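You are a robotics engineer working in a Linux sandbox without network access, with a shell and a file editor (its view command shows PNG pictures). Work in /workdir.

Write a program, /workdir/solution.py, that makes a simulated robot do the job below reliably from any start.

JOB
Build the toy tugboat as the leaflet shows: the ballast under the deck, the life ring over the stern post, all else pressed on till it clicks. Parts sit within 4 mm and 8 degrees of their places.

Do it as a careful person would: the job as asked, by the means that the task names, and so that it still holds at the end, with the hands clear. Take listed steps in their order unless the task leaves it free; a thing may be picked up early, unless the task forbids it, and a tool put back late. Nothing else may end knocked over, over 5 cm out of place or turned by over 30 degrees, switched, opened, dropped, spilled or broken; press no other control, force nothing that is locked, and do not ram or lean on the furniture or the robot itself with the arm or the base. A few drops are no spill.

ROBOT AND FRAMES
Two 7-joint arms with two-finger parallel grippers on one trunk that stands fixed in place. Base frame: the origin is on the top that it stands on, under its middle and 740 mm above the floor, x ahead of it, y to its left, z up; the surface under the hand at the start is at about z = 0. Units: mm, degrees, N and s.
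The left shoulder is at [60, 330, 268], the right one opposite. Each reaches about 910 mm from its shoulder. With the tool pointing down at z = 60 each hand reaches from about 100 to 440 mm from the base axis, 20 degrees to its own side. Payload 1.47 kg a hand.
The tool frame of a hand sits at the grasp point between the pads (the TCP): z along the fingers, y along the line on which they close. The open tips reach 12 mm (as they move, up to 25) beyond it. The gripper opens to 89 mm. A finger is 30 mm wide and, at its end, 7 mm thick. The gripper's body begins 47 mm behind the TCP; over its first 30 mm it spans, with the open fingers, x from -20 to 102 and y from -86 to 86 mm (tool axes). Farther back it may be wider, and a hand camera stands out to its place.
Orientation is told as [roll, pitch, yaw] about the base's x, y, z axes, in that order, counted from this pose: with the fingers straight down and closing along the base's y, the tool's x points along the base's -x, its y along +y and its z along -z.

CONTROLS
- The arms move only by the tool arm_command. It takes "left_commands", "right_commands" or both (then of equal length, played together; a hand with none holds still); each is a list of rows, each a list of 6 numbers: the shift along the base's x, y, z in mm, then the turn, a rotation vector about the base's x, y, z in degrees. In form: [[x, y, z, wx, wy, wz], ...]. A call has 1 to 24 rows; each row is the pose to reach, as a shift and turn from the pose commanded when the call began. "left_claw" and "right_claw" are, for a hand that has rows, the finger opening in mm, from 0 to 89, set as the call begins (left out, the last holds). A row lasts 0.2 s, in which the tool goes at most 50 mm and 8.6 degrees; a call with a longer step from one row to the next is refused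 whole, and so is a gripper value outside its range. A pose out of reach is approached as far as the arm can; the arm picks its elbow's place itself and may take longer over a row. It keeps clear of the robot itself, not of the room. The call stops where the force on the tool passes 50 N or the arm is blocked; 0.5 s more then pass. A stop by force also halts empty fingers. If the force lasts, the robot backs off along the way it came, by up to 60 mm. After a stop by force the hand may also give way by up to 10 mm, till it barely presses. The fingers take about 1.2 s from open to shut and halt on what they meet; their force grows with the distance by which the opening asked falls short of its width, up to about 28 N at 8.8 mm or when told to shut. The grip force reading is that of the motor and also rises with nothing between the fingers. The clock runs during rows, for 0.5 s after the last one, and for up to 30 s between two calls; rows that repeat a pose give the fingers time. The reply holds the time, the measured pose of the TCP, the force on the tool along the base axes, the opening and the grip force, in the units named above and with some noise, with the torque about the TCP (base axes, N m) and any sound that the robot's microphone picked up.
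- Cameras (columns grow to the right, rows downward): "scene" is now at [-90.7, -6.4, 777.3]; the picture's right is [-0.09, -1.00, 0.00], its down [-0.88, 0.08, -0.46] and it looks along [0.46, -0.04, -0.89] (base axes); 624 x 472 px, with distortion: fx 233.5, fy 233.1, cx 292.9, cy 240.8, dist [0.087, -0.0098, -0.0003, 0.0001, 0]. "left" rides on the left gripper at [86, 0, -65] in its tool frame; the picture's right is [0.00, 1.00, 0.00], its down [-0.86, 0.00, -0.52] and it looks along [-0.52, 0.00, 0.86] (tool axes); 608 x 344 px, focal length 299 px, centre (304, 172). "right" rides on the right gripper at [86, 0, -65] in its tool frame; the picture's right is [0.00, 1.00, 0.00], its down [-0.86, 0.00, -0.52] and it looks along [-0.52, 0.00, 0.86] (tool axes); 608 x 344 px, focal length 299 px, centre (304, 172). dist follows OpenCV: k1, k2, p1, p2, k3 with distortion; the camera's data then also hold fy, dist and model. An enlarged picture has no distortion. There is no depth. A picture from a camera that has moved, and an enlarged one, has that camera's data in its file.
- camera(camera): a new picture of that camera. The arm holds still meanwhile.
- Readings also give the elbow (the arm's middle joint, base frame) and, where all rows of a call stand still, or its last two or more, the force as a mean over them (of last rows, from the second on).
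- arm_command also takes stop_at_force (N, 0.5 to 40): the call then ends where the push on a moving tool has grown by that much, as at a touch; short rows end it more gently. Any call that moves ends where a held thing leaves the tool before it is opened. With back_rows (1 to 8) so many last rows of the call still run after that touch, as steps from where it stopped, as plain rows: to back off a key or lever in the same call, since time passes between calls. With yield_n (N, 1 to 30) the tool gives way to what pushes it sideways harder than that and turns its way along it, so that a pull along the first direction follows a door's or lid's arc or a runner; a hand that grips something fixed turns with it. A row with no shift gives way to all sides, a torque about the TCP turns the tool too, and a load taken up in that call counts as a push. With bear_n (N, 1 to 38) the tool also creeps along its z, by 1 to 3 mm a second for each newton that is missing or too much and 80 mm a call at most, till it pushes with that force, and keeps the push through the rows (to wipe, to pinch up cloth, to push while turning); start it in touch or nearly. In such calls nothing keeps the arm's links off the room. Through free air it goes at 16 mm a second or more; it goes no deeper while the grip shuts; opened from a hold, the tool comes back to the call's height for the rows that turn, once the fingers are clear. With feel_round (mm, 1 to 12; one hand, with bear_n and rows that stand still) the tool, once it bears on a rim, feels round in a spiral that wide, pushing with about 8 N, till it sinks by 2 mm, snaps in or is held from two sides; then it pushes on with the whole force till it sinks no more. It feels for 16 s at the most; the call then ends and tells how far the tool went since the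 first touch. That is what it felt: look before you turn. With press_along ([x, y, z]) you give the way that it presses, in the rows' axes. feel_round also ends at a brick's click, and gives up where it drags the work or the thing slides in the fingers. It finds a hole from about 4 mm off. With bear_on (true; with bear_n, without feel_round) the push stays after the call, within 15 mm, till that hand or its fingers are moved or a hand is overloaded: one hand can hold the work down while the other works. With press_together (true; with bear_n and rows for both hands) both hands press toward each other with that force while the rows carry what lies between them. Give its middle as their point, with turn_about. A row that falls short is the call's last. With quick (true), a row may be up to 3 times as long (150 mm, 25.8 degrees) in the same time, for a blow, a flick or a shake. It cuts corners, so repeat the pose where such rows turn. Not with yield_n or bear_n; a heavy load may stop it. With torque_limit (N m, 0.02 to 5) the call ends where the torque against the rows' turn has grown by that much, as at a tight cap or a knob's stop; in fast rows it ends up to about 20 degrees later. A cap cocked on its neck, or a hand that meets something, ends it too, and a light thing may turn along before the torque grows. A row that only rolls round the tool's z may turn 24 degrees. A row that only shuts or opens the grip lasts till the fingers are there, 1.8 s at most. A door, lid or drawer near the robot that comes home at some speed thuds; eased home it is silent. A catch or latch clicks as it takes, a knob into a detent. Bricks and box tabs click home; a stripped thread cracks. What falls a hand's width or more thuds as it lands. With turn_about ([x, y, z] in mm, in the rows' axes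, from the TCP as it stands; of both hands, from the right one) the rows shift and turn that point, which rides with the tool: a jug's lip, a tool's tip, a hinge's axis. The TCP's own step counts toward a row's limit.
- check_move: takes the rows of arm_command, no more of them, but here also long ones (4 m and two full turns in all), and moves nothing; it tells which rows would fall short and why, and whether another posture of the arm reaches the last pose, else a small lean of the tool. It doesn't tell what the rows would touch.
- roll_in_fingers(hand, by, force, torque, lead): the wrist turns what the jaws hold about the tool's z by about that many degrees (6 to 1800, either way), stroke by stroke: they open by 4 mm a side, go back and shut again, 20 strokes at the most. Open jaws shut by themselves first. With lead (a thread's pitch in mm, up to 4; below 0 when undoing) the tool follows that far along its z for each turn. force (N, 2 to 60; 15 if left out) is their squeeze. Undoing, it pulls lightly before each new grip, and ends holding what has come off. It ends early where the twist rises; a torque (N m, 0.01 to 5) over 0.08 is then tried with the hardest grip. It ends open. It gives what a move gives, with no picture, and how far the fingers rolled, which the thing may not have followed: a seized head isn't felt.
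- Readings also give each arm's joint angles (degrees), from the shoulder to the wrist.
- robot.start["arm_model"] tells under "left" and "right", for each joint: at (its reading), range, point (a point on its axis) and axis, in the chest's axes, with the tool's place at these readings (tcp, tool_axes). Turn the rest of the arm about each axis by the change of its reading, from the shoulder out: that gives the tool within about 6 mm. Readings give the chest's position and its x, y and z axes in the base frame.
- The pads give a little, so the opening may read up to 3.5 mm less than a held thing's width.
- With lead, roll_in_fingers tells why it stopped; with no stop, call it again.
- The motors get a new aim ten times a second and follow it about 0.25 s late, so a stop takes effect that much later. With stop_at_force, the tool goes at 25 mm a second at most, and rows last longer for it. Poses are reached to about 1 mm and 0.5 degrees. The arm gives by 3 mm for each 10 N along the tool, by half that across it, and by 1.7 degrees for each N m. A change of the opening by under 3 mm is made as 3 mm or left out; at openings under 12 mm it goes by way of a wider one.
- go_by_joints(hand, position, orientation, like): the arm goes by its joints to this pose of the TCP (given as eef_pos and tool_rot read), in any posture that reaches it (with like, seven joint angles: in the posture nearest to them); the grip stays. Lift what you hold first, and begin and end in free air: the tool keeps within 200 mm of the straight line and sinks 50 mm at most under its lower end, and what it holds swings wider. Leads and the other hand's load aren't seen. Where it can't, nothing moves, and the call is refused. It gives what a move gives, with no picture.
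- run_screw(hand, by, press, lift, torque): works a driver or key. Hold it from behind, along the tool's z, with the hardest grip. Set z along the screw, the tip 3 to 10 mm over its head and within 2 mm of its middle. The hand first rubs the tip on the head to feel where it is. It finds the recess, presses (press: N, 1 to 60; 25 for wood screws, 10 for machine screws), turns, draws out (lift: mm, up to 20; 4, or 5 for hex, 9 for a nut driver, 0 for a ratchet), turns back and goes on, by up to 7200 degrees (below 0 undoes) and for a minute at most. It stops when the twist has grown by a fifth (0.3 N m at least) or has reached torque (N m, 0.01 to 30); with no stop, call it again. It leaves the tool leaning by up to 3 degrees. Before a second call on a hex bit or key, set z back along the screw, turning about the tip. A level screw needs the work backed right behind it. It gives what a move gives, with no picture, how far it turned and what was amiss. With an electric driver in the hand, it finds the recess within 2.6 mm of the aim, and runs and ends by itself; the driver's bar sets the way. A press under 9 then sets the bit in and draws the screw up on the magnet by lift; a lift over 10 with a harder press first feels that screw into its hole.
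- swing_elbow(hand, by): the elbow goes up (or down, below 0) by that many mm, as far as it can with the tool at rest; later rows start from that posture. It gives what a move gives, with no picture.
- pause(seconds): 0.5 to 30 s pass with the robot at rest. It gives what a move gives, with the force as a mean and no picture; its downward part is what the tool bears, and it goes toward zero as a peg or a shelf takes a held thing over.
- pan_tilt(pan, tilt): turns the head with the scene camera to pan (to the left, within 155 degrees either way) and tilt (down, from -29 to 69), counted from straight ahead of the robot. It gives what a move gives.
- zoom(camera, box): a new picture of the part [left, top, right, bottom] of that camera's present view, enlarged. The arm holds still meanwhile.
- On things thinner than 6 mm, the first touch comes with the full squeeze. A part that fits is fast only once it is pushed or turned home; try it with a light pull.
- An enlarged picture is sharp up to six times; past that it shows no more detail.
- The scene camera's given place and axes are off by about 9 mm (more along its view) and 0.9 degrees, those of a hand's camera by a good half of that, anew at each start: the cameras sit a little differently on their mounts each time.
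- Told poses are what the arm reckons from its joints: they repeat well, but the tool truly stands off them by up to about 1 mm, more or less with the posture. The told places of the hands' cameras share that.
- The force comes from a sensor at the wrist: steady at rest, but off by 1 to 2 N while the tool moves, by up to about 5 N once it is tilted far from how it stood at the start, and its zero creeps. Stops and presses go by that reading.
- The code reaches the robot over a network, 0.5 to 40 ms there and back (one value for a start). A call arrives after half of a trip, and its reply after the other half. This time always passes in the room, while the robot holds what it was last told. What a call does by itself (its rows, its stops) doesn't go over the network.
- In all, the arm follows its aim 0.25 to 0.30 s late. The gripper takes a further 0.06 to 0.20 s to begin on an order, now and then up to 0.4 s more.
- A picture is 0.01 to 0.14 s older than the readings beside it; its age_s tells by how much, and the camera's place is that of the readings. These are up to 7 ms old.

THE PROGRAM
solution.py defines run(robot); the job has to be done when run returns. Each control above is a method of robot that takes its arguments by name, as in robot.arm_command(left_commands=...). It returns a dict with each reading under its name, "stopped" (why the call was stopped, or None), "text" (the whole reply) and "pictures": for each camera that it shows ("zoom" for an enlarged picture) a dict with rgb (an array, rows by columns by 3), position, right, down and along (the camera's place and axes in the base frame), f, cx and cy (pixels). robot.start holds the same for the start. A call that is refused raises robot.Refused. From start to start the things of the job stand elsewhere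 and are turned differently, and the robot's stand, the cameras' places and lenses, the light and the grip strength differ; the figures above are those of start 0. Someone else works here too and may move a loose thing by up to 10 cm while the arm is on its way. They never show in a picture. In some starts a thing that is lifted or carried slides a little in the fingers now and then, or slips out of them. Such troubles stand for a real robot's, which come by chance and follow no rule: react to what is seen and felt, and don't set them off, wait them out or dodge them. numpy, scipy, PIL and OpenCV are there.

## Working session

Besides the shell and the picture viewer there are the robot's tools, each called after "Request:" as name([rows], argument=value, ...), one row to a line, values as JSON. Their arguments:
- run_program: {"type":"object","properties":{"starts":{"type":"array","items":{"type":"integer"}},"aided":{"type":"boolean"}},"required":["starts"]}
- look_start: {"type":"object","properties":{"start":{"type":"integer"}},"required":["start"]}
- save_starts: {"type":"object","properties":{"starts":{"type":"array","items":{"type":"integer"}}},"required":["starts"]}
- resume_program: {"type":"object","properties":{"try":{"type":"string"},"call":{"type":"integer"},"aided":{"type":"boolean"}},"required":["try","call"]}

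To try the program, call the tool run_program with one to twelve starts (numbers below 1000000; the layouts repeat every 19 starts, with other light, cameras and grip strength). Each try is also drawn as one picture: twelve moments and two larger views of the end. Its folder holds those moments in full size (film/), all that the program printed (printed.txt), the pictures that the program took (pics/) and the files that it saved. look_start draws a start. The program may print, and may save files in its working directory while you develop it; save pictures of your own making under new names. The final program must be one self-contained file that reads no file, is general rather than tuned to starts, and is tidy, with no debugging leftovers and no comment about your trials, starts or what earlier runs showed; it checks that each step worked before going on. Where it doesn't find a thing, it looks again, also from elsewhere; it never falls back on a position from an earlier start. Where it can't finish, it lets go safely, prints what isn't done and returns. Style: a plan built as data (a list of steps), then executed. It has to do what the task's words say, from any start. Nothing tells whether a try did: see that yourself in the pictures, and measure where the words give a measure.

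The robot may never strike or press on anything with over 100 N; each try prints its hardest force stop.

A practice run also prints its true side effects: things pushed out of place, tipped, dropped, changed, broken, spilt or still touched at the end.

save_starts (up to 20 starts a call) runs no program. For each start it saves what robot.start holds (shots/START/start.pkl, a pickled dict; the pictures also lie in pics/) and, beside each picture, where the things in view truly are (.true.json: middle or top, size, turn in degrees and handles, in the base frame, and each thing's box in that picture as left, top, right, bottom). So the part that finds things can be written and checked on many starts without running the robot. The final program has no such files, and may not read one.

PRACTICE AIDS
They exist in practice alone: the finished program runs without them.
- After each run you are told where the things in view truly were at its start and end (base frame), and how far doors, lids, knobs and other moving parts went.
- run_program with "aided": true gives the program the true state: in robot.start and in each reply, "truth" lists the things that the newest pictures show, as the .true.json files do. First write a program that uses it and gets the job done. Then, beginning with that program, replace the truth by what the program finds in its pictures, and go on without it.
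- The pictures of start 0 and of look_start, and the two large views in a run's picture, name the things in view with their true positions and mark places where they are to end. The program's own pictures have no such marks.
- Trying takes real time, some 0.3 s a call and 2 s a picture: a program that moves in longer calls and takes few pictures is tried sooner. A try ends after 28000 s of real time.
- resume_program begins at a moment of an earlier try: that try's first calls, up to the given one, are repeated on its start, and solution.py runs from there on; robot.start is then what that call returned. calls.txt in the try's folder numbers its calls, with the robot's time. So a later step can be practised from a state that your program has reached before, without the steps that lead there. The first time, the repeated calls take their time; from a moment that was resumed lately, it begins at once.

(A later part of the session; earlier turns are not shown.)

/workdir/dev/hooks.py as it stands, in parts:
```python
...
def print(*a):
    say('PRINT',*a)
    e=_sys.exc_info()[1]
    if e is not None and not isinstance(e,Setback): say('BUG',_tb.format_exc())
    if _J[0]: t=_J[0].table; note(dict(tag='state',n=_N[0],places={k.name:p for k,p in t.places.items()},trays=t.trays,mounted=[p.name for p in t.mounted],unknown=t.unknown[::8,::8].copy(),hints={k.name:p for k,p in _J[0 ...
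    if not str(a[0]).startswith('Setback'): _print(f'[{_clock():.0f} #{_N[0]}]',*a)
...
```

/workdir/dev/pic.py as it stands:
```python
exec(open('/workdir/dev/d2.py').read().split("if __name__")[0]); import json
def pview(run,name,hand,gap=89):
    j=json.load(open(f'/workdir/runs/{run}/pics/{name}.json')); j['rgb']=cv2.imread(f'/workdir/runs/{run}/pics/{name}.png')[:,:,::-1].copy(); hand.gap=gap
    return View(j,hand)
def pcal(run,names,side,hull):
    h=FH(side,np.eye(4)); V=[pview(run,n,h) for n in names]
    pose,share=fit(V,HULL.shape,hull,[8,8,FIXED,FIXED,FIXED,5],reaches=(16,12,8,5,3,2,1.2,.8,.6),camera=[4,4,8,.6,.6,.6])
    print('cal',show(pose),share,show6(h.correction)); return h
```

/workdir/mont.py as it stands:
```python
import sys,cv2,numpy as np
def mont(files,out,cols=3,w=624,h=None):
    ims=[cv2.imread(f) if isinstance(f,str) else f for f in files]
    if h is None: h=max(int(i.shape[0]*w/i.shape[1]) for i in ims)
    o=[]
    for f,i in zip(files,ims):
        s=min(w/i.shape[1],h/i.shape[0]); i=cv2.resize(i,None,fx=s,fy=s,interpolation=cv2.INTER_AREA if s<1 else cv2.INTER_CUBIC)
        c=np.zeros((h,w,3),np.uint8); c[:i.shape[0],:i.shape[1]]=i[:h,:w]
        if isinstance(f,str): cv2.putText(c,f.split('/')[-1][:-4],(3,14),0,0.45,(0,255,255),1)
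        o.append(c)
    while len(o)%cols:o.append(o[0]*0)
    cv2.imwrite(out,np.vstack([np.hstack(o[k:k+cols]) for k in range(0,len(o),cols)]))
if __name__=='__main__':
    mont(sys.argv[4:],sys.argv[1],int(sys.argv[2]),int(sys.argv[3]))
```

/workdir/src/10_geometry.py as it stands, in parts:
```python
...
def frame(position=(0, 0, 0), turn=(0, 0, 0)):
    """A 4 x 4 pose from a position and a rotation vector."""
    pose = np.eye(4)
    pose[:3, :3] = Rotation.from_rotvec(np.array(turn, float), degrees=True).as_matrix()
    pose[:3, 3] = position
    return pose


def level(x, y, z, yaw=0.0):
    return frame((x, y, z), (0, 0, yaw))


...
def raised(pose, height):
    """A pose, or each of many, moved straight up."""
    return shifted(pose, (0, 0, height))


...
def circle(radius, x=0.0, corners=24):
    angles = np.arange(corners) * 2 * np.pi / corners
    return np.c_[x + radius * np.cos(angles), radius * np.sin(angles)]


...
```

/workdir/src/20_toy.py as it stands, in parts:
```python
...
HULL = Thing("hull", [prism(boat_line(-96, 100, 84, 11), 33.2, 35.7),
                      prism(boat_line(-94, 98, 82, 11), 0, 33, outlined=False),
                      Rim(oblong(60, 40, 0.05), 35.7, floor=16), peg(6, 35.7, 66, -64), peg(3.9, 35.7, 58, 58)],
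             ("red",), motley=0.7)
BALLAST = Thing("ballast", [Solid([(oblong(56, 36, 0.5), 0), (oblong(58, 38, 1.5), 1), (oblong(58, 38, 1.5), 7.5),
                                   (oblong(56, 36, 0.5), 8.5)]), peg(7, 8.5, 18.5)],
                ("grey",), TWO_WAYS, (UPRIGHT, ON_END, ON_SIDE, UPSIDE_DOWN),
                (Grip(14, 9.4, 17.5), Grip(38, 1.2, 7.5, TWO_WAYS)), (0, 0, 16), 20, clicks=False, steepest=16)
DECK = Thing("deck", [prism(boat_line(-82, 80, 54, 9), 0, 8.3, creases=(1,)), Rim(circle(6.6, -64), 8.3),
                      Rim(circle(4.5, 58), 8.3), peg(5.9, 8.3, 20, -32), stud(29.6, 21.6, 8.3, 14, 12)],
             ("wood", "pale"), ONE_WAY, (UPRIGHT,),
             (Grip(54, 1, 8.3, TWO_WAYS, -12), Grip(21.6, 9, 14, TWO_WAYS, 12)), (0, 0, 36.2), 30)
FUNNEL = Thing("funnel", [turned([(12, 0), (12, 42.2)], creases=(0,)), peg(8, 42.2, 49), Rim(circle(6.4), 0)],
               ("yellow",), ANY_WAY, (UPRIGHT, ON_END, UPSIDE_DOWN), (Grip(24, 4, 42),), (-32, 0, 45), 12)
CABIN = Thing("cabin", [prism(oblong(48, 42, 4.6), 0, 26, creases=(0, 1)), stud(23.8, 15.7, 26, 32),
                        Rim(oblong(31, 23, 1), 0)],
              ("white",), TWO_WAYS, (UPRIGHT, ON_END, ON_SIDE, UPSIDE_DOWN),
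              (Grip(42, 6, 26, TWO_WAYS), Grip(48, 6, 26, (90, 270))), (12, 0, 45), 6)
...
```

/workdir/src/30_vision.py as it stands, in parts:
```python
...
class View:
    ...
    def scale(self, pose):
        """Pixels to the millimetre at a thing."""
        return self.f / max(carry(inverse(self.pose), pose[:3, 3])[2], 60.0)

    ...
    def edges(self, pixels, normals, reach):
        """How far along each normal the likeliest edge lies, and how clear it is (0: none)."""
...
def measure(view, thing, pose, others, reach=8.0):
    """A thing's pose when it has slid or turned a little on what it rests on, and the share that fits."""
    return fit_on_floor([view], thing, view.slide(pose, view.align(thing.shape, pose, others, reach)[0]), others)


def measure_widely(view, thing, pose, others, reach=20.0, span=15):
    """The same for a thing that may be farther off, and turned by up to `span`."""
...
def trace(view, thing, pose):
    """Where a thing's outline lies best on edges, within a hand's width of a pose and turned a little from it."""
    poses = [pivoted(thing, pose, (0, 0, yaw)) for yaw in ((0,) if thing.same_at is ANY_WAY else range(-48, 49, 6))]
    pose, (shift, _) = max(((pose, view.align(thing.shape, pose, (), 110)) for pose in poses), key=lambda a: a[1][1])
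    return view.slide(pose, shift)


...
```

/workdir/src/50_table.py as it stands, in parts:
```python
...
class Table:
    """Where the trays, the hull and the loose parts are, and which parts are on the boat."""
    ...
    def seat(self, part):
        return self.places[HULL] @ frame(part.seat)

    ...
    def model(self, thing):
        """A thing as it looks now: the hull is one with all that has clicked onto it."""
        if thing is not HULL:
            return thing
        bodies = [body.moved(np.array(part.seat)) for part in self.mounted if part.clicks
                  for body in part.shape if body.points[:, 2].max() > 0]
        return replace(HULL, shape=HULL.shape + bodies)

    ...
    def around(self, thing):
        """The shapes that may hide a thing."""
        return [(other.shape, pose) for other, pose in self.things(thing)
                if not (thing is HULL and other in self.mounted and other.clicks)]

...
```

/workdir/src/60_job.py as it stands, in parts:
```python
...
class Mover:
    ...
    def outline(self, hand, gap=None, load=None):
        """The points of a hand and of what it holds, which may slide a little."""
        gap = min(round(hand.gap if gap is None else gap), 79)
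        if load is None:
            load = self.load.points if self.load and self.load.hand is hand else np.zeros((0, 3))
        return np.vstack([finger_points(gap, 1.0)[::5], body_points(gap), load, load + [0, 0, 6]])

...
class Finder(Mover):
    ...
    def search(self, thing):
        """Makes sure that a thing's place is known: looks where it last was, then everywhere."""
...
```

View /tmp/m.png

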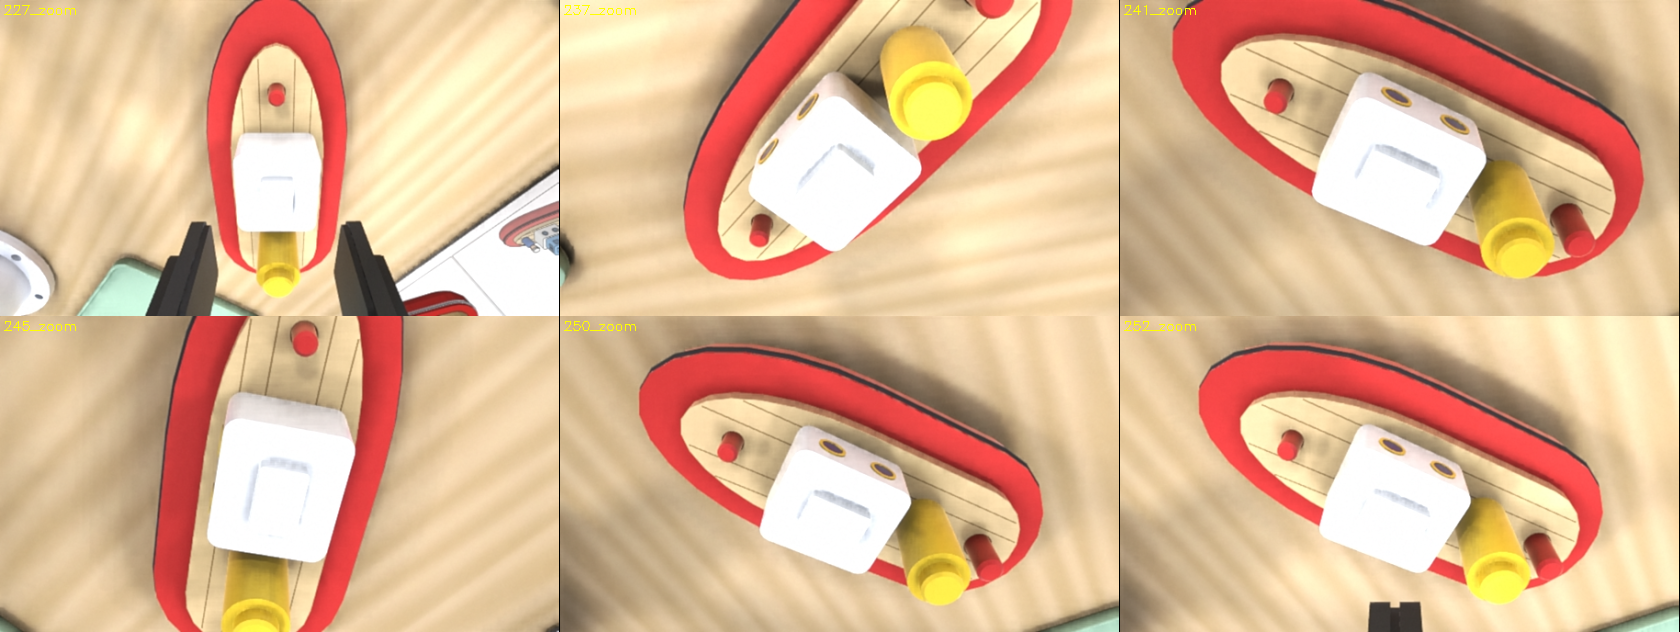

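```bash
cd /workdir && ls dev; cat build.sh; cat dev/hooks*.py | head -150; grep -i -n "cabin" runs/026_start100/printed.txt | head -30
```

```text
a1.py
a2.py
base.py
c1.py
c2.py
c3.py
c4.py
d1.py
d2.py
dbg.py
dims.pkl
dims.py
dims2.pkl
dims2.py
e1.py
e2.py
e3.py
e4.py
e5.py
e6.py
e7.py
f1.py
f2.py
faults.py
geo.py
h1.py
h2.py
h3.py
hooks.py
l1.py
l2.py
layouts.py
lint.py
m1.py
m2.py
mkexp.py
off.py
pic.py
s1.py
s2.py
s3.py
s4.py
s5.py
slides.py
sub.py
sum.py
sym.py
t_arm.py
tr.sh
truth1.py
viewlog.py
x1.py
x2.py
#!/bin/sh
# usage: build.sh [dev [drops shifts]]
cd /workdir
python3 - <<'PY'
import glob
open('solution.py','w').write('\n\n\n'.join(open(f).read().strip('\n') for f in sorted(glob.glob('src/[1-6]*.py')))+'\n')
PY
if [ "$1" = dev ]; then cat dev/dbg.py dev/hooks.py >> solution.py; fi
if [ -n "$2" ]; then echo "NDROP,NSHIFT=$2,$3" >> solution.py; cat dev/faults.py >> solution.py; fi
python3 -c "import solution" && rm -rf __pycache__

# ---- development hooks
import time as _t, functools as _ft, traceback as _tb, sys as _sys
_J=[None]; _N=[0]; _T0=_t.time()
def _clock(): return _J[0].hands[0].readings['clock'] if _J[0] else 0
def say(*a):
    with open('trace.txt','a') as f: _print(f'[{_clock():6.1f} #{_N[0]}]',*a,file=f)
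import builtins as _b
_print=_b.print
def print(*a):
    say('PRINT',*a)
    e=_sys.exc_info()[1]
    if e is not None and not isinstance(e,Setback): say('BUG',_tb.format_exc())
    if _J[0]: t=_J[0].table; note(dict(tag='state',n=_N[0],places={k.name:p for k,p in t.places.items()},trays=t.trays,mounted=[p.name for p in t.mounted],unknown=t.unknown[::8,::8].copy(),hints={k.name:p for k,p in _J[0].hints.items()}))
    if not str(a[0]).startswith('Setback'): _print(f'[{_clock():.0f} #{_N[0]}]',*a)
def _wrap(owner,name,after=None,before=None):
    f=owner[name] if isinstance(owner,dict) else getattr(owner,name)
    @_ft.wraps(f)
    def g(*a,**k):
        if before: before(*a,**k)
        r=f(*a,**k)
        if after: after(r,*a,**k)
        return r
    if isinstance(owner,dict): owner[name]=g
    else: setattr(owner,name,g)
_wrap(Builder,'__init__',lambda r,s,robot:_J.__setitem__(0,s))
def _count(*a,**k): _N[0]+=1
def _called(r,h,control,**k):
    if control=='check_move':
        if 'every row is in reach' not in r['text']: say('    cannot',h.side,len(k[h.side+'_commands']),r['text'][:170].replace('\n',' '))
        return
    ex=[l for l in r['text'].split('\n') if l.startswith(('heard','stopped','the ')) and 'as much as was asked' not in l and control in('arm_command','pause','go_by_joints')]
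    if 'bear_n' in k or (control=='arm_command' and h.force[2]>10) or ('stop_at_force' in k and (r['stopped'] or k['stop_at_force']==10)) or ex or r.get('stopped'):
        say('   ',h.side,{a:round(b) for a,b in k.items() if a in('bear_n','stop_at_force')},('stop' if 'stop_at_force' in k else r['stopped']) if r['stopped'] else '',h.pose[:3,3].round(1),'F',h.force,'gap',h.gap,[e[:150] for e in ex])
    if 'truth' in r:
        for t in r['truth']: TRUE[t['name']]=t
TRUE={}
_wrap(Hand,'call',_called,_count)
def _pic(view,things,tag,**kw):
    overlay(view,[(t.shape,p) for t,p in things],f'{_N[0]:03d}_{tag}'.replace(' ','_'))
    keep(view,tag,n=_N[0],things=[(t.name,p) for t,p in things],mounted=[p.name for p in _J[0].table.mounted],**kw)
def _true(th):
    t=TRUE.get(NAMES[[k for k in THING if THING[k] is th][0]]); return (t['centre'],t['yaw'],t['tilt']) if t else ''
_M=[]
_wrap(globals(),'measure',lambda r,view,thing,*a,**k:_M.append((view,thing,*r)))
_wrap(globals(),'measure_slip',lambda r,view,thing,pose,o:(say('  slip',thing.name,show6(inverse(pose)@r[0]),round(r[1],2)),_pic(view,[(thing,r[0])],'slip '+thing.name,before=pose)))
_wrap(globals(),'gaze',lambda r,view,pose,o:(say('  gaze',r,_true(SAILOR)),_pic(view,[(SAILOR,pose)],'gaze')))
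_wrap(globals(),'measure_freely',lambda r,views,thing,g,o,f:(say('  examine',thing.name,'lead',carry(g,thing.middle).round(),'->',carry(r[0],thing.middle).round(1),show(r[0])[3:].round(1),round(r[1],2),len(views),_true(thing)),[_pic(v,[(thing,r[0])],f'exam{k} '+thing.name,lead=g) for k,v in enumerate(views)]))
_wrap(Hand,'drag',lambda r,h,s,i:say('  drag',s.round()))
_F=[]; _D=[0]
_wrap(globals(),'fit',lambda r,views,*a,**k:_F.append((views,*r)))
def _report(name,text):
    f=getattr(Builder,name)
    @_ft.wraps(f)
    def g(self,*a,**k):
        if not _D[0]: _M.clear()
        m=len(_M); _F.clear(); _D[0]+=1
        try: return f(self,*a,**k)
        finally:
            _D[0]-=1
            try: text(_M[m:],self,*a,**k)
            except Exception as e: say('hook',name,repr(e))
    setattr(Builder,name,g)
def _located(M,j,hand,thing):
    M=[m for m in M if m[1] is thing]; v,_,p,q=max(M,key=lambda m:m[3]-(distance(m[2],j.table.places[thing]) if thing in j.table.places else 0)); say('  locate',thing.name,show(p),round(q,2),_true(thing)); _pic(v,[(thing,p)],'locate '+thing.name)
_report('locate',_located)
def _tracked(M,j,hand,view=None):
    v,b,p,q=max([m for m in M if m[0] is M[-1][0]],key=lambda m:m[3]); say('  hull',show(p)[[0,1,3]],[round(float(m[3]),2) for m in M][:3],_true(HULL)); _pic(v,[(b,p)],'hull')
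_report('track_boat',_tracked)
def _seat(M,j,hand,part):
    v,t,p,q=M[-1]; say('  seat',t.name,show6(inverse(j.table.seat(part))@p),round(q,2),_true(part)); _pic(v,[(t,p)],'seat '+part.name)
_report('check_seat',_seat)
def _cal(M,j,side):
    V,p,q=_F[-1]; say('calibrate',side,show(p),round(q,2),show6(V[0].hand.correction),_true(HULL))
    for v in V: keep(v,'cal')
_report('calibrate',_cal)
def _fetched(M,j,part,m):
    M=[m for m in M if m[1] is part]
    if M: v,_,p,q=M[-1]; say('  held' if j.load else '  not held',part.name,show(p)[[0,1,3]],[round(float(m[3]),2) for m in M[-2:]],'gap',v.gap); _pic(v,[(part,p)],'held '+part.name)
_report('fetch',_fetched)
def _insp(M,j):
    say('inspect',[(m[1].name,round(float(m[3]),2),round(float(distance(m[2],j.table.seat(m[1]))),1)) for m in M if m[1] in PARTS])
_report('inspect',_insp)
_wrap(Builder,'choose_grasp',lambda r,j,part,m:say('==',part.name,r[0].side,r[0].arm.stances(j.table.places[part]@r[1].tool).round(),'w',r[1].width,'top',r[2][:,2,3].max().round()))
_wrap(Builder,'insert',before=lambda j,on:say('  insert',j.load.part.name,j.load.hand.arm.stances(j.load.tool_for(j.table.places[HULL]@on)).round(),j.load.hand.joints.round()))
_wrap(Builder,'offset',lambda r,j,on:say('  offset',j.load.part.name,np.r_[r[:2]@j.load.hand.pose[:2,:2],r[2]].round(1)))
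_wrap(Builder,'go',lambda r,j,h,*a,**k:say('      at',h.side,h.arm.stances(h.pose).round(),h.joints.round()))
_wrap(Builder,'put_down',before=lambda j,goal:say('  put down',show(goal)))
_wrap(Builder,'press_from_above',before=lambda j,h,p:say('  top press',p.name))
_wrap(Hand,'go_by_joints',lambda r,h,g:say('  unwound',h.side,_P['j'],h.joints.round()),lambda h,g:_P.update(j=h.joints.round()))
_wrap(Hand,'lift_elbow',lambda r,h:_P['n']<_N[0] and say('  elbow',h.side,_P['j'],h.joints.round(),round(distance(h.pose,_P['p']),1),round(_clock()-_P['t'],1)),lambda h:_P.update(j=h.joints.round(),n=_N[0],p=h.pose,t=_clock()))
_wrap(Table,'add_to_boat',lambda r,t,p:say('MOUNTED',p.name))
_wrap(Table,'notice',lambda r,t,*a,**k:_noticed(t),lambda t,*a,**k:_P.update(old=dict(t.places)))
_P={}
def _noticed(t):
    new=[(k.name,show(p).round()) for k,p in t.places.items() if _P['old'].get(k) is not p]
    if new: say('  notice',*[f'{n}{p}' for n,p in new])
_wrap(Sight,'__init__',lambda r,s,v:keep(v,'sight',n=_N[0]))
PLAN=[(getattr(Builder,a.__name__),*r) for a,*r in PLAN]
_run=run
def run(robot):
    try: _run(robot)
    except Exception: print(_tb.format_exc())
    finally:
        say('end, real',round(_t.time()-_T0)); 
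        say('peak MB',__import__('resource').getrusage(0).ru_maxrss//1024)
```

```bash
cd /workdir && cat src/40_hand.py src/34_colours.py
```

```text
# ---------------------------------------------------------------- moving a hand

class Setback(Exception):
    """Something didn't go as planned. The step is taken up anew."""


class Hand:
    """One arm with its gripper and camera."""

    def __init__(self, robot, readings, side):
        self.robot, self.readings, self.side = robot, readings, side
        self.arm, self.clicks = Arm(robot.start, side), 0
        self.mount, self.correction = CAMERA_MOUNT, np.eye(4)
        self.bias_shift, self.bias_turn = np.zeros(3), np.eye(3)
        self.aim = self.pose
        self.learn_mount([View(robot.start["pictures"][side], self)])

    def reading(self, name):
        return np.array(self.readings[f"{self.side}_{name}"], float)

    @property
    def gap(self):
        return float(self.reading("finger_gap"))

    @property
    def joints(self):
        return self.reading("joint angles")

    @property
    def swivel(self):
        """How far the upper arm is rolled out of the posture with the elbow up."""
        return abs(self.joints[2])

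    @property
    def force(self):
        return self.reading("force")

    @property
    def pose(self):
        """The TCP, reckoned as the camera's place is."""
        pose = np.eye(4)
        turn = Rotation.from_euler("xyz", self.reading("tool_rot"), degrees=True).as_matrix()
        pose[:3, :3] = self.bias_turn @ turn @ DOWN[:3, :3]
        pose[:3, 3] = self.reading("eef_pos") + self.bias_shift
        return pose

    def learn_mount(self, views):
        """Finds where on the tool the robot takes the camera to be. The last view is one from the present pose."""
        rows = np.vstack([0.3 * np.eye(3, 6, 3), *(np.c_[view.tool[:3, :3], np.eye(3)] for view in views)])
        offsets = np.concatenate([np.zeros(3), *(view.told[:3, 3] - view.tcp for view in views)])
        shift = np.linalg.lstsq(rows, offsets, rcond=None)[0][:3] - CAMERA_MOUNT[:3, 3]
        self.mount = shifted(CAMERA_MOUNT, shift) if np.linalg.norm(shift) > 2 else CAMERA_MOUNT
        self.learn_bias(views[-1], 1.0)
        self.aim = self.pose

    def learn_bias(self, view, weight):
        off = view.tool @ inverse(self.pose)
        self.bias_shift = self.bias_shift + weight * (view.tool - self.pose)[:3, 3]
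        self.bias_turn = frame(turn=weight * turn_of(off))[:3, :3] @ self.bias_turn

    def call(self, control, **arguments):
        try:
            reply = getattr(self.robot, control)(**arguments)
        except self.robot.Refused as refusal:
            raise Setback(f"the robot refused {control}: {refusal}") from refusal
        self.readings.update({key: value for key, value in reply.items() if key != "pictures"})
        heard = " ".join(line for line in reply["text"].splitlines() if line.startswith("heard"))
        self.clicks += heard.count("snap") - heard.count("pop")
        return reply

    def command(self, rows, claw=None, **options):
        options[f"{self.side}_commands"] = np.round(rows, 3).tolist()
        if claw is not None:
            options[f"{self.side}_claw"] = float(claw)
        reply = self.call("arm_command", **options)
        self.aim = self.aim_after(rows[-1])
        miss = self.row_to(self.pose)
        astray = reply["stopped"] or "bear_n" in options or np.linalg.norm(miss) > 2
        self.aim = self.aim_after(miss * (1 if astray else 0.3))
        return reply

    def aim_after(self, row):
        """Rows count from the pose last commanded, which the tool misses a little, anew each time."""
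        return frame(self.aim[:3, 3] + row[:3], turn_of(frame(turn=row[3:]) @ self.aim))

    def row_to(self, goal):
        return np.r_[goal[:3, 3] - self.aim[:3, 3], turn_of(goal @ inverse(self.aim))]

    def move(self, goal, pace=40.0, claw=None, **options):
        """Goes straight to a pose at `pace` mm a row. Gives the reply."""
        while True:
            row = self.row_to(goal)
            count = int(max(np.linalg.norm(row[:3]) / pace, np.linalg.norm(row[3:]) / 8.0)) + 1
            reply = self.command([row * (k + 1) / count for k in range(min(count, 24))], claw, **options)
            if count <= 24 or reply["stopped"] or np.linalg.norm(self.row_to(goal)) > np.linalg.norm(row) - 1:
                return reply

    def rows_through(self, poses):
        """The rows of one call that lead through poses; their turn may pass half a circle."""
        rows = np.array([self.row_to(pose) for pose in poses])
        for before, row in zip(rows, rows[1:]):
            if np.linalg.norm(row[3:] - before[3:]) > 180:
                row[3:] -= 360 * unit(row[3:])
        return rows

    def follow(self, path, claw=None):
        """Goes along finely spaced poses as fast as rows allow. Gives whether it got to the end."""
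        while True:
            rows, chosen, last = self.rows_through(path), [], np.zeros(6)
            for k, row in enumerate(rows):
                ahead = rows[min(k + 1, len(rows) - 1)] - last
                if k == len(rows) - 1 or np.linalg.norm(ahead[:3]) > 46 or np.linalg.norm(ahead[3:]) > 8.3:
                    chosen, last = chosen + [k], row
            chosen = chosen[:24]
            reply = self.command(rows[chosen], claw)
            if reply["stopped"] or distance(self.pose, path[chosen[-1]]) > 8:
                return False
            path = path[chosen[-1] + 1:]
            if not len(path):
                return True

    def can(self, poses):
        rows = np.round(self.rows_through(poses), 3).tolist()
        return "every row is in reach" in self.call("check_move", **{f"{self.side}_commands": rows})["text"]

    def bear(self, force, idle):
        """Pushes down with that force over the `idle` reading. Makes up for the arm's give, which shoves sideways."""
        felt, rows = self.force - idle, np.zeros((4, 6))
        outward = unit((self.pose[:3, 3] - self.arm.foot) * [1, 1, 0])
        rows[:, :3] = np.outer((0.5, 0.8, 1, 1), 0.15 * (felt * [1, 1, 0] - (force - felt[2]) * outward))
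        if idle[2] + force <= 38:
            return self.command(rows, bear_n=float(max(idle[2] + force, 1)), press_along=[0, 0, -1])
        rows[:, 2] = np.multiply((0.5, 0.8, 1, 1), -0.25 * min(force - felt[2], 8))
        return self.command(rows)

    def drag(self, shift, idle):
        """Goes sideways while pushing down lightly."""
        rows = np.outer(np.arange(1, 9) / 8, np.r_[shift, 0, 0, 0])
        self.command(rows, bear_n=float(max(idle[2] + 4, 1)), press_along=[0, 0, -1])

    def touch(self, goal, pace=0.75):
        """Creeps toward a pose. Gives whether the tool met something on the way."""
        return bool(self.move(goal, pace, stop_at_force=3)["stopped"])

    def stir(self, radius):
        """Circles three times while pushing down lightly."""
        steps = np.arange(1, 25)
        rows = np.zeros((len(steps), 6))
        rows[:, :2] = circle(radius, corners=8)[steps % 8] * np.minimum(np.minimum(steps, 24 - steps) / 4, 1)[:, None]
        rows[:, 2] = -np.minimum(0.4 * steps, 1 + 0.04 * steps)
        self.command(rows, stop_at_force=10)

    def go_by_joints(self, goal):
        """Goes through free air to a pose, in the posture with the elbow up."""
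        angles = Rotation.from_matrix((goal @ DOWN)[:3, :3]).as_euler("xyz", degrees=True)
        self.call("go_by_joints", hand=self.side, position=goal[:3, 3].tolist(), orientation=angles.tolist(),
                  like=self.arm.solve(goal[None])[0][0].tolist())
        self.aim = self.pose

    def lift_elbow(self):
        """Brings an elbow that has sagged sideways back up."""
        joints, _ = self.arm.solve(self.pose[None])
        sag = self.arm.forward(joints)[1][0, 3, 2] - self.reading("elbow")[2]
        if sag > 35 and self.swivel < 85:
            self.call("swing_elbow", hand=self.side, by=float(sag))

    def grip(self, opening):
        return self.command([np.zeros(6)], opening)

    def look(self, at=None, size=None):
        """A picture; with points `at`, enlarged so that they and `size` mm around them fill it."""
        if at is None:
            view = View(self.call("camera", camera=self.side)["pictures"][self.side], self)
        else:
            lens = self.robot.start["pictures"][self.side]
            whole = np.array(lens["rgb"].shape[1::-1], float)
            local = carry(inverse(self.pose @ self.mount @ self.correction), np.atleast_2d(at))
            depth = np.maximum(local[:, 2:], 40.0)
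            pixels, rim = local[:, :2] / depth * lens["f"] + [lens["cx"], lens["cy"]], size / depth * lens["f"]
            low, high = np.clip((pixels - rim).min(0), 0, whole), np.clip((pixels + rim).max(0), 0, whole)
            extent = whole * np.clip(((high - low) / whole).max(), 0.2, 0.98)
            corner = np.clip((low + high - extent) / 2, 0, whole - extent)
            reply = self.call("zoom", camera=self.side, box=np.r_[corner, corner + extent].round(2).tolist())
            view = View(reply["pictures"]["zoom"], self)
        self.learn_bias(view, 0.3)
        return view


# ---------------------------------------------------------------- telling things by their colour

# A tone is log(red / green), log(blue / green) and log(brightness), counted from the table's wood nearby.
TONES = {
    "wood": (0, 0, 0), "mint": (-0.32, 0.12, 0), "pale": (-0.12, 0.2, 0),
    "red": (1.0, 0.2, -0.5), "orange": (0.38, -0.52, -0.3), "yellow": (-0.03, -0.65, -0.1),
    "green": (-0.7, -0.2, -0.35), "blue": (-0.62, 0.57, -0.1), "navy": (-0.45, 0.71, -1.0),
    "white": (-0.16, 0.29, 0.4), "grey": (-0.2, 0.34, -0.35), "black": (-0.26, 0.22, -1.1),
}


def colour_masks(view):
    """For each tone, the pixels of a whole picture that come nearest to it."""
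    red, green, blue = np.moveaxis(np.log(cv2.GaussianBlur(view.rgb.astype(np.float32), (0, 0), 0.8) + 4), -1, 0)
    tones = np.dstack([red - green, blue - green, (red + green + blue) / 3])
    wood = np.float32([0.18, -0.32])
    for width in (0.06, 0.04, 0.03):
        likeness = np.exp(-0.5 * (((tones[..., :2] - wood) / width) ** 2).sum(2)) + 1e-12
        wood = np.clip((likeness[..., None] * tones[..., :2]).sum((0, 1)) / likeness.sum(), (0.1, -0.45), (0.3, -0.24))
    tones[..., :2] -= wood
    lit = sum(np.exp(-0.5 * (((tones[..., :2] - TONES[name][:2]) / 0.05) ** 2).sum(2)) for name in ("wood", "mint"))
    lit = (lit + 1e-4).astype(np.float32)
    tones[..., 2] -= cv2.GaussianBlur(lit * tones[..., 2], (0, 0), 20) / cv2.GaussianBlur(lit, (0, 0), 20)
    nearest = np.argmin([(((tones - tone) * [1, 1, 0.3]) ** 2).sum(2) for tone in TONES.values()], 0)
    return {name: nearest == k for k, name in enumerate(TONES)}


def morph(mask, operation, radius):
    size = 2 * max(1, round(radius)) + 1
    disc = cv2.getStructuringElement(cv2.MORPH_ELLIPSE, (size, size))
    return cv2.morphologyEx(mask.astype(np.uint8), operation, disc) > 0


def patches(mask, least):
    """The outlines of a mask's patches that cover at least so many pixels."""
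    outlines, _ = cv2.findContours(mask.astype(np.uint8), cv2.RETR_EXTERNAL, cv2.CHAIN_APPROX_SIMPLE)
    return [outline for outline in map(cv2.convexHull, outlines) if cv2.contourArea(outline) >= least]


def centre_of(outline):
    moments = cv2.moments(outline)
    return np.array([moments["m10"], moments["m01"]]) / max(moments["m00"], 1e-6)


class Sight:
    """A whole picture sorted by colour. Its ground is the table with the trays and the hull."""

    def __init__(self, view):
        self.view, self.masks = view, colour_masks(view)
        ground = morph(self.masks["wood"] | self.masks["mint"] | self.masks["red"], cv2.MORPH_CLOSE, 2)
        _, labels, stats, _ = cv2.connectedComponentsWithStats(ground.astype(np.uint8))
        self.ground = ground & (stats[labels, cv2.CC_STAT_AREA] > ground.size / 10)
        self.scale = view.f / view.pose[2, 3]

    def filled(self, outlines):
        mask = np.zeros(self.ground.shape, np.uint8)
        for outline in outlines:
            cv2.fillConvexPoly(mask, outline, 1)
        return mask > 0

    def mask_of(self, thing):
        mask = np.any([self.masks[tone] for tone in thing.tones], 0)
        if thing is DECK:
            trays = self.filled(patches(self.mask_of(TRAY), 6000 * self.scale ** 2))
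            return morph(mask & trays, cv2.MORPH_OPEN, 6 * self.scale)
        if len(thing.tones) > 1:
            mask = morph(mask, cv2.MORPH_CLOSE, 7 * self.scale)
        return morph(mask, cv2.MORPH_OPEN, 1)

    def bears_out(self, thing, pose):
        """Whether a thing's colours show where that pose would put it."""
        cover = self.filled([cv2.convexHull(self.view.project(carry(pose, thing.points)).round().astype(np.int32))])
        return sum(self.masks[tone][cover].sum() for tone in thing.tones) > 0.25 * cover.sum()

    def sightings(self, thing, floor):
        """Poses in which a thing would cover a patch of its colour on the ground, with scores; the best first."""
        view, mask, found = self.view, self.mask_of(thing), []
        for patch in patches(mask, 0.3 * np.prod(np.ptp(thing.points, axis=0)[1:]) * self.scale ** 2):
            inner = self.filled([patch])
            around = morph(inner, cv2.MORPH_DILATE, 2 + 7 * self.scale) & ~morph(inner, cv2.MORPH_DILATE, 2)
            trust = min(1.0, self.ground[around].mean() + 0.2) * min(1.0, mask[inner].mean() + thing.motley)
            if trust < 0.6:
                continue
            patch = cv2.convexHull((patch.reshape(-1, 1, 2) + circle(1, corners=8)).reshape(-1, 2).astype(np.float32))
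            centre = centre_of(patch)
            place = view.point_at(centre, thing.height / 2)
            for lying in thing.lyings:
                pose = shifted(lying, (*place[:2], floor(place)))
                cover = cv2.convexHull(view.project(carry(pose, thing.points)).astype(np.float32))
                shift = centre - centre_of(cover)
                common, _ = cv2.intersectConvexConvex(cover + shift.astype(np.float32), patch)
                overlap = common / (cv2.contourArea(cover) + cv2.contourArea(patch) - common)
                score = trust * overlap * (1.0 if lean_of(pose) < 1 else 0.9)
                if score > 0.5:
                    found.append((score, view.slide(pose, shift)))
        return sorted(found, key=lambda sighting: -sighting[0])
```

```bash
cd /workdir && cat > dev/shares.py <<'E'
import glob,re,collections,numpy as np
S=collections.defaultdict(list)
for f in sorted(glob.glob('runs/02[2-6]_*/trace.txt')):
    for l in open(f):
        m=re.search(r'\]\s+(locate|slip|seat) ([a-z ]+?) \[.*?\] ([\d.]+)',l)
        if m: S[m[1],m[2]].append(float(m[3]))
        m=re.search(r'\]\s+held ([a-z ]+?) \[.*?\] \[([\d.]+), ([\d.]+)\]',l)
        if m: S['round',m[1]].append(float(m[2])); S['held',m[1]].append(float(m[3]))
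        m=re.search(r'inspect (\[.*\])',l)
        if m:
            for n,s,d in eval(m[1]): S['inspect',n].append(s)
        m=re.search(r'\]\s+hull \[.*?\] \[([\d.]+)',l)
        if m: S['hull',''].append(float(m[1]))
for k in sorted(S): v=np.sort(S[k]); print(k,len(v),v[:6],np.median(v))
E
python3 dev/shares.py; cat dev/dbg.py dev/viewlog.py; ls runs/026_start100 | head -30; du -sh runs
```

```text
('held', 'ballast') 25 [0.73 0.75 0.77 0.77 0.78 0.79] 0.83
('held', 'cabin') 19 [0.73 0.79 0.8  0.81 0.81 0.83] 0.85
('held', 'deck') 17 [0.87 0.87 0.89 0.91 0.91 0.93] 0.94
('held', 'funnel') 19 [0.78 0.8  0.83 0.84 0.85 0.92] 0.93
('held', 'funnel top') 14 [0.87 0.92 0.92 0.93 0.94 0.95] 0.955
('held', 'lamp') 11 [0.86 0.92 0.93 0.93 0.96 0.97] 0.97
('held', 'life ring') 16 [0.94 0.95 0.96 0.97 0.97 0.97] 0.99
('held', 'roof') 14 [0.98 0.98 0.98 0.99 0.99 0.99] 0.99
('held', 'sailor') 20 [0.72 0.72 0.75 0.75 0.76 0.79] 0.86
('held', 'wheelhouse') 17 [0.69 0.71 0.73 0.74 0.75 0.75] 0.81
('hull', '') 509 [0.1  0.13 0.14 0.14 0.85 0.85] 0.96
('inspect', 'cabin') 11 [0.85 0.87 0.89 0.91 0.93 0.93] 0.93
('inspect', 'deck') 11 [0.77 0.8  0.89 0.91 0.93 0.95] 0.95
('inspect', 'funnel') 12 [0.   0.91 0.93 0.96 0.96 0.96] 0.965
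('inspect', 'funnel top') 11 [0.93 0.93 0.96 0.96 0.97 0.97] 0.97
('inspect', 'lamp') 11 [0.96 0.96 0.97 0.97 0.97 0.97] 0.97
('inspect', 'life ring') 11 [0.95 0.96 0.96 0.97 0.97 0.97] 0.97
('inspect', 'roof') 11 [0.97 0.97 0.98 0.98 0.98 0.98] 0.98
('inspect', 'sailor') 14 [0.   0.   0.   0.79 0.8  0.81] 0.87
('inspect', 'wheelhouse') 19 [0. 0. 0. 0. 0. 0.] 0.83
('locate', 'ballast') 26 [0.78 0.82 0.92 0.95 0.95 0.96] 0.98
('locate', 'cabin') 36 [0.89 0.92 0.93 0.93 0.93 0.94] 0.98
('locate', 'deck') 18 [0.88 0.89 0.91 0.94 0.95 0.95] 0.95
('locate', 'funnel') 19 [0.96 0.96 0.97 0.98 0.99 0.99] 0.99
('locate', 'funnel top') 14 [0.94 0.99 1.   1.   1.   1.  ] 1.0
('locate', 'lamp') 11 [0.86 0.88 0.89 0.95 0.95 0.95] 0.95
('locate', 'life ring') 16 [1. 1. 1. 1. 1. 1.] 1.0
('locate', 'roof') 15 [0.98 0.99 0.99 0.99 0.99 0.99] 0.99
('locate', 'sailor') 64 [0.83 0.84 0.84 0.84 0.85 0.85] 0.94
('locate', 'wheelhouse') 18 [0.87 0.9  0.96 0.97 0.97 0.97] 0.99
('round', 'ballast') 25 [0.77 0.79 0.81 0.83 0.84 0.84] 0.88
('round', 'cabin') 19 [0.83 0.86 0.86 0.88 0.91 0.92] 0.95
('round', 'deck') 17 [0.81 0.87 0.92 0.92 0.93 0.94] 0.96
('round', 'funnel') 19 [0.92 0.94 0.96 0.97 0.98 0.98] 0.99
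('round', 'funnel top') 14 [0.92 0.98 0.98 0.99 0.99 0.99] 0.99
('round', 'lamp') 11 [0.96 0.97 0.99 0.99 0.99 0.99] 0.99
('round', 'life ring') 16 [0.97 0.99 0.99 1.   1.   1.  ] 1.0
('round', 'roof') 14 [0.97 0.98 0.98 0.98 0.98 0.98] 0.985
('round', 'sailor') 20 [0.63 0.8  0.81 0.83 0.87 0.87] 0.88
('round', 'wheelhouse') 17 [0.79 0.86 0.88 0.88 0.89 0.89] 0.92
('seat', 'ballast') 16 [0.76 0.78 0.79 0.8  0.8  0.82] 0.895
('seat', 'cabin') 15 [0.77 0.8  0.84 0.84 0.85 0.89] 0.91
('seat', 'deck') 3 [0.59 0.84 0.94] 0.84
('seat', 'funnel top') 9 [0.96 0.97 0.97 0.97 0.97 0.97] 0.97
('seat', 'life ring') 13 [0.93 0.95 0.95 0.97 0.98 0.98] 0.99
('seat', 'roof') 3 [0.75 0.87 0.9 ] 0.87
('slip', 'ballast') 63 [0.62 0.77 0.8  0.8  0.83 0.83] 0.91
('slip', 'cabin') 56 [0.86 0.87 0.88 0.9  0.9  0.9 ] 0.955
('slip', 'deck') 46 [0.88 0.89 0.9  0.9  0.9  0.91] 0.95
('slip', 'funnel') 49 [0.9  0.9  0.9  0.9  0.92 0.92] 0.95
('slip', 'funnel top') 42 [0.92 0.93 0.93 0.93 0.94 0.94] 0.96
('slip', 'lamp') 34 [0.89 0.9  0.9  0.9  0.93 0.93] 0.965
('slip', 'life ring') 39 [0.9  0.9  0.91 0.91 0.91 0.92] 0.95
('slip', 'roof') 33 [0.9  0.93 0.95 0.95 0.96 0.96] 0.99
('slip', 'sailor') 63 [0.82 0.87 0.9  0.9  0.9  0.91] 0.96
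('slip', 'wheelhouse') 52 [0.77 0.77 0.83 0.89 0.89 0.89] 0.95

import pickle as _pk
np.set_printoptions(precision=2,suppress=True,linewidth=200)
LOG=[]
def show(T): return np.r_[T[:3,3],yaw_of(T),lean_of(T)].round(2)
def show6(T): return np.r_[T[:3,3],turn_of(T)].round(2)
def overlay(view,things,name,others=()):
    im=np.ascontiguousarray(view.rgb[:,:,::-1])
    for k,(shape,pose) in enumerate(things):
        try: _,px,_=view.outline(shape,pose,[t for j,t in enumerate(things) if j!=k]+list(others),2.)
        except Exception: continue
        for u in px: cv2.circle(im,tuple(np.round(u*16).astype(int).tolist()),10,[(255,255,0),(255,0,255),(0,255,0)][k%3],-1,cv2.LINE_AA,4)
    if name: cv2.imwrite(name+'.jpg',im)
    return im
def keep(view,tag,**kw):
    note(dict(tag=tag,side=view.hand.side,gap=view.gap,rgb=cv2.imencode('.png',view.rgb)[1],f=view.f,centre=view.centre,told=view.told,mount=view.hand.correction.copy(),**kw))
def note(e):
    with open('log.pkl','ab') as f: _pk.dump(e,f)
NAMES={'hull':'tugboat hull','ballast':'ballast block','deck':'tugboat deck','funnel':'tugboat funnel','cabin':'tugboat cabin','sailor':'toy sailor','ring':'life ring','funnel top':'funnel top','wheelhouse':'wheelhouse','roof':'wheelhouse roof','lamp':'roof lamp'}
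THING={'hull':HULL,'ballast':BALLAST,'deck':DECK,'funnel':FUNNEL,'cabin':CABIN,'sailor':SAILOR,'ring':RING,'funnel top':FUNNEL_TOP,'wheelhouse':WHEELHOUSE,'roof':ROOF,'lamp':LAMP}
import pickle,sys,cv2
sys.path.insert(0,'/workdir')
from mont import mont
L=pickle.load(open(sys.argv[1],'rb'))
idx=eval(sys.argv[2]); ims=[]
for i in idx:
    im=L[i]['rgb'][:,:,::-1].copy(); cv2.putText(im,f"{i} {L[i]['tag']}",(3,14),0,0.5,(0,255,255),1); ims.append(im)
mont(ims,'/workdir/pics/a.png',int(sys.argv[3]),int(sys.argv[4]))
print(len(L))
077_locate_ballast.jpg
083_held_ballast.jpg
087_slip_ballast.jpg
088_hull.jpg
091_hull.jpg
091_slip_ballast.jpg
095_hull.jpg
095_slip_ballast.jpg
098_hull.jpg
098_seat_ballast.jpg
104_locate_deck.jpg
110_held_deck.jpg
115_slip_deck.jpg
116_hull.jpg
119_slip_deck.jpg
123_slip_deck.jpg
132_locate_funnel.jpg
138_held_funnel.jpg
142_slip_funnel.jpg
143_hull.jpg
146_hull.jpg
146_slip_funnel.jpg
149_hull.jpg
149_slip_funnel.jpg
161_locate_cabin.jpg
167_held_cabin.jpg
171_slip_cabin.jpg
172_hull.jpg
175_hull.jpg
175_slip_cabin.jpg
5.4G	runs
```

```bash
cd /workdir && cat > /tmp/b.py <<'E'
exec(open('/workdir/dev/pic.py').read())
R='027_start1906'; h=pcal(R,['051_zoom','054_zoom','058_zoom','062_zoom'],'right',level(231,-72,0,122)@frame((-2,0,0)))
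t=Table(); t.mounted=[BALLAST,DECK,FUNNEL]; t.places[HULL]=level(228,-71,0,123)@frame((-2,0,0)); t.places[CABIN]=t.seat(CABIN)
ims=[]
for n,gap in (('227_zoom',49),('250_zoom',89),('252_zoom',0)):
    v=pview(R,n,h,gap); p,s=measure_widely(v,t.model(HULL),t.places[HULL],t.around(HULL)); t.places[HULL]=p
    for dz in (0,1.3):
        q,s2=measure(v,CABIN,raised(t.seat(CABIN),dz),t.around(CABIN),3.0)
        pts,px,nm=v.outline(CABIN.shape,q,t.around(CABIN))
        off,cl=v.edges(px,nm,max(1.5,0.6*v.scale(q)))
        L=cv2.remap(v.lab[...,0],px.astype(np.float32)[None],None,cv2.INTER_LINEAR)[0]
        print(n,dz,round(s2,2),len(px),'noedge',(cl==0).mean().round(2),[(th,((cl==0)&(L>th)).mean().round(2)) for th in(90,95,97,99)])
        im=v.rgb[:,:,::-1].copy(); im=cv2.resize(im,None,fx=2,fy=2,interpolation=cv2.INTER_CUBIC)
        for u,c in zip(px,cl): cv2.circle(im,tuple(np.round(u*2+.5).astype(int).tolist()),2,(0,160,0) if c>0 else (0,0,255),-1)
        c=(px.mean(0)*2).astype(int); ims.append(im[max(c[1]-200,0):c[1]+200,c[0]-250:c[0]+250])
from mont import mont
mont(ims,'/tmp/m.png',3,500)
E
python3 /tmp/b.py
python3 - <<'E'
import glob,cv2,numpy as np,os
for d in sorted(glob.glob('/workdir/runs/02[4-7]_*')):
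    o=[]
    for side in('left','right'):
        fs=sorted(glob.glob(d+f'/pics/*_{side}.png'))[:8]
        ims=[cv2.imread(f) for f in fs]
        if ims: o.append((side,round(float(np.mean([(i.min(2)>=250).mean() for i in ims])),3),int(np.mean([np.median(i[...,2]) for i in ims]))))
    print(os.path.basename(d),o)
E
```

```text
cal [230.38 -74.77   0.   122.66   0.  ] 0.9362767410104689 [-0.53 -5.7   3.48 -0.48  0.42  0.02]
227_zoom 0 0.44 248 noedge 0.42 [(90, np.float64(0.42)), (95, np.float64(0.41)), (97, np.float64(0.41)), (99, np.float64(0.4))]
227_zoom 1.3 0.54 248 noedge 0.4 [(90, np.float64(0.4)), (95, np.float64(0.36)), (97, np.float64(0.36)), (99, np.float64(0.35))]
250_zoom 0 0.72 288 noedge 0.18 [(90, np.float64(0.16)), (95, np.float64(0.16)), (97, np.float64(0.16)), (99, np.float64(0.16))]
250_zoom 1.3 0.77 288 noedge 0.2 [(90, np.float64(0.18)), (95, np.float64(0.18)), (97, np.float64(0.18)), (99, np.float64(0.17))]
252_zoom 0 0.57 288 noedge 0.42 [(90, np.float64(0.4)), (95, np.float64(0.4)), (97, np.float64(0.4)), (99, np.float64(0.4))]
252_zoom 1.3 0.58 288 noedge 0.42 [(90, np.float64(0.4)), (95, np.float64(0.4)), (97, np.float64(0.4)), (99, np.float64(0.4))]
025_start7 [('left', 0.002, 172), ('right', 0.015, 180)]
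025_start9 [('left', 0.003, 173), ('right', 0.002, 152)]
025_start95 [('left', 0.001, 172), ('right', 0.004, 178)]
026_start100 [('left', 0.046, 230), ('right', 0.008, 174)]
026_start102 [('left', 0.0, 157), ('right', 0.002, 173)]
026_start106 [('left', 0.004, 178), ('right', 0.0, 160)]
026_start110 [('left', 0.0, 185), ('right', 0.0, 161)]
026_start111 [('left', 0.023, 189), ('right', 0.002, 168)]
026_start113 [('left', 0.0, 166), ('right', 0.002, 171)]
026_start78 [('left', 0.006, 169), ('right', 0.002, 175)]
026_start9 [('left', 0.004, 172), ('right', 0.002, 153)]
026_start95 [('left', 0.0, 164), ('right', 0.003, 186)]
027_start1900 [('left', 0.001, 167), ('right', 0.001, 158)]
027_start1901 [('left', 0.001, 195), ('right', 0.0, 153)]
027_start1902 [('left', 0.002, 169), ('right', 0.011, 172)]
027_start1903 [('left', 0.002, 164), ('right', 0.0, 162)]
027_start1904 [('left', 0.0, 153), ('right', 0.001, 155)]
027_start1906 [('left', 0.001, 164), ('right', 0.076, 209)]
027_start1908 [('left', 0.001, 172), ('right', 0.0, 172)]
027_start1910 [('left', 0.002, 182), ('right', 0.0, 160)]
027_start1912 [('left', 0.0, 160), ('right', 0.024, 161)]
```

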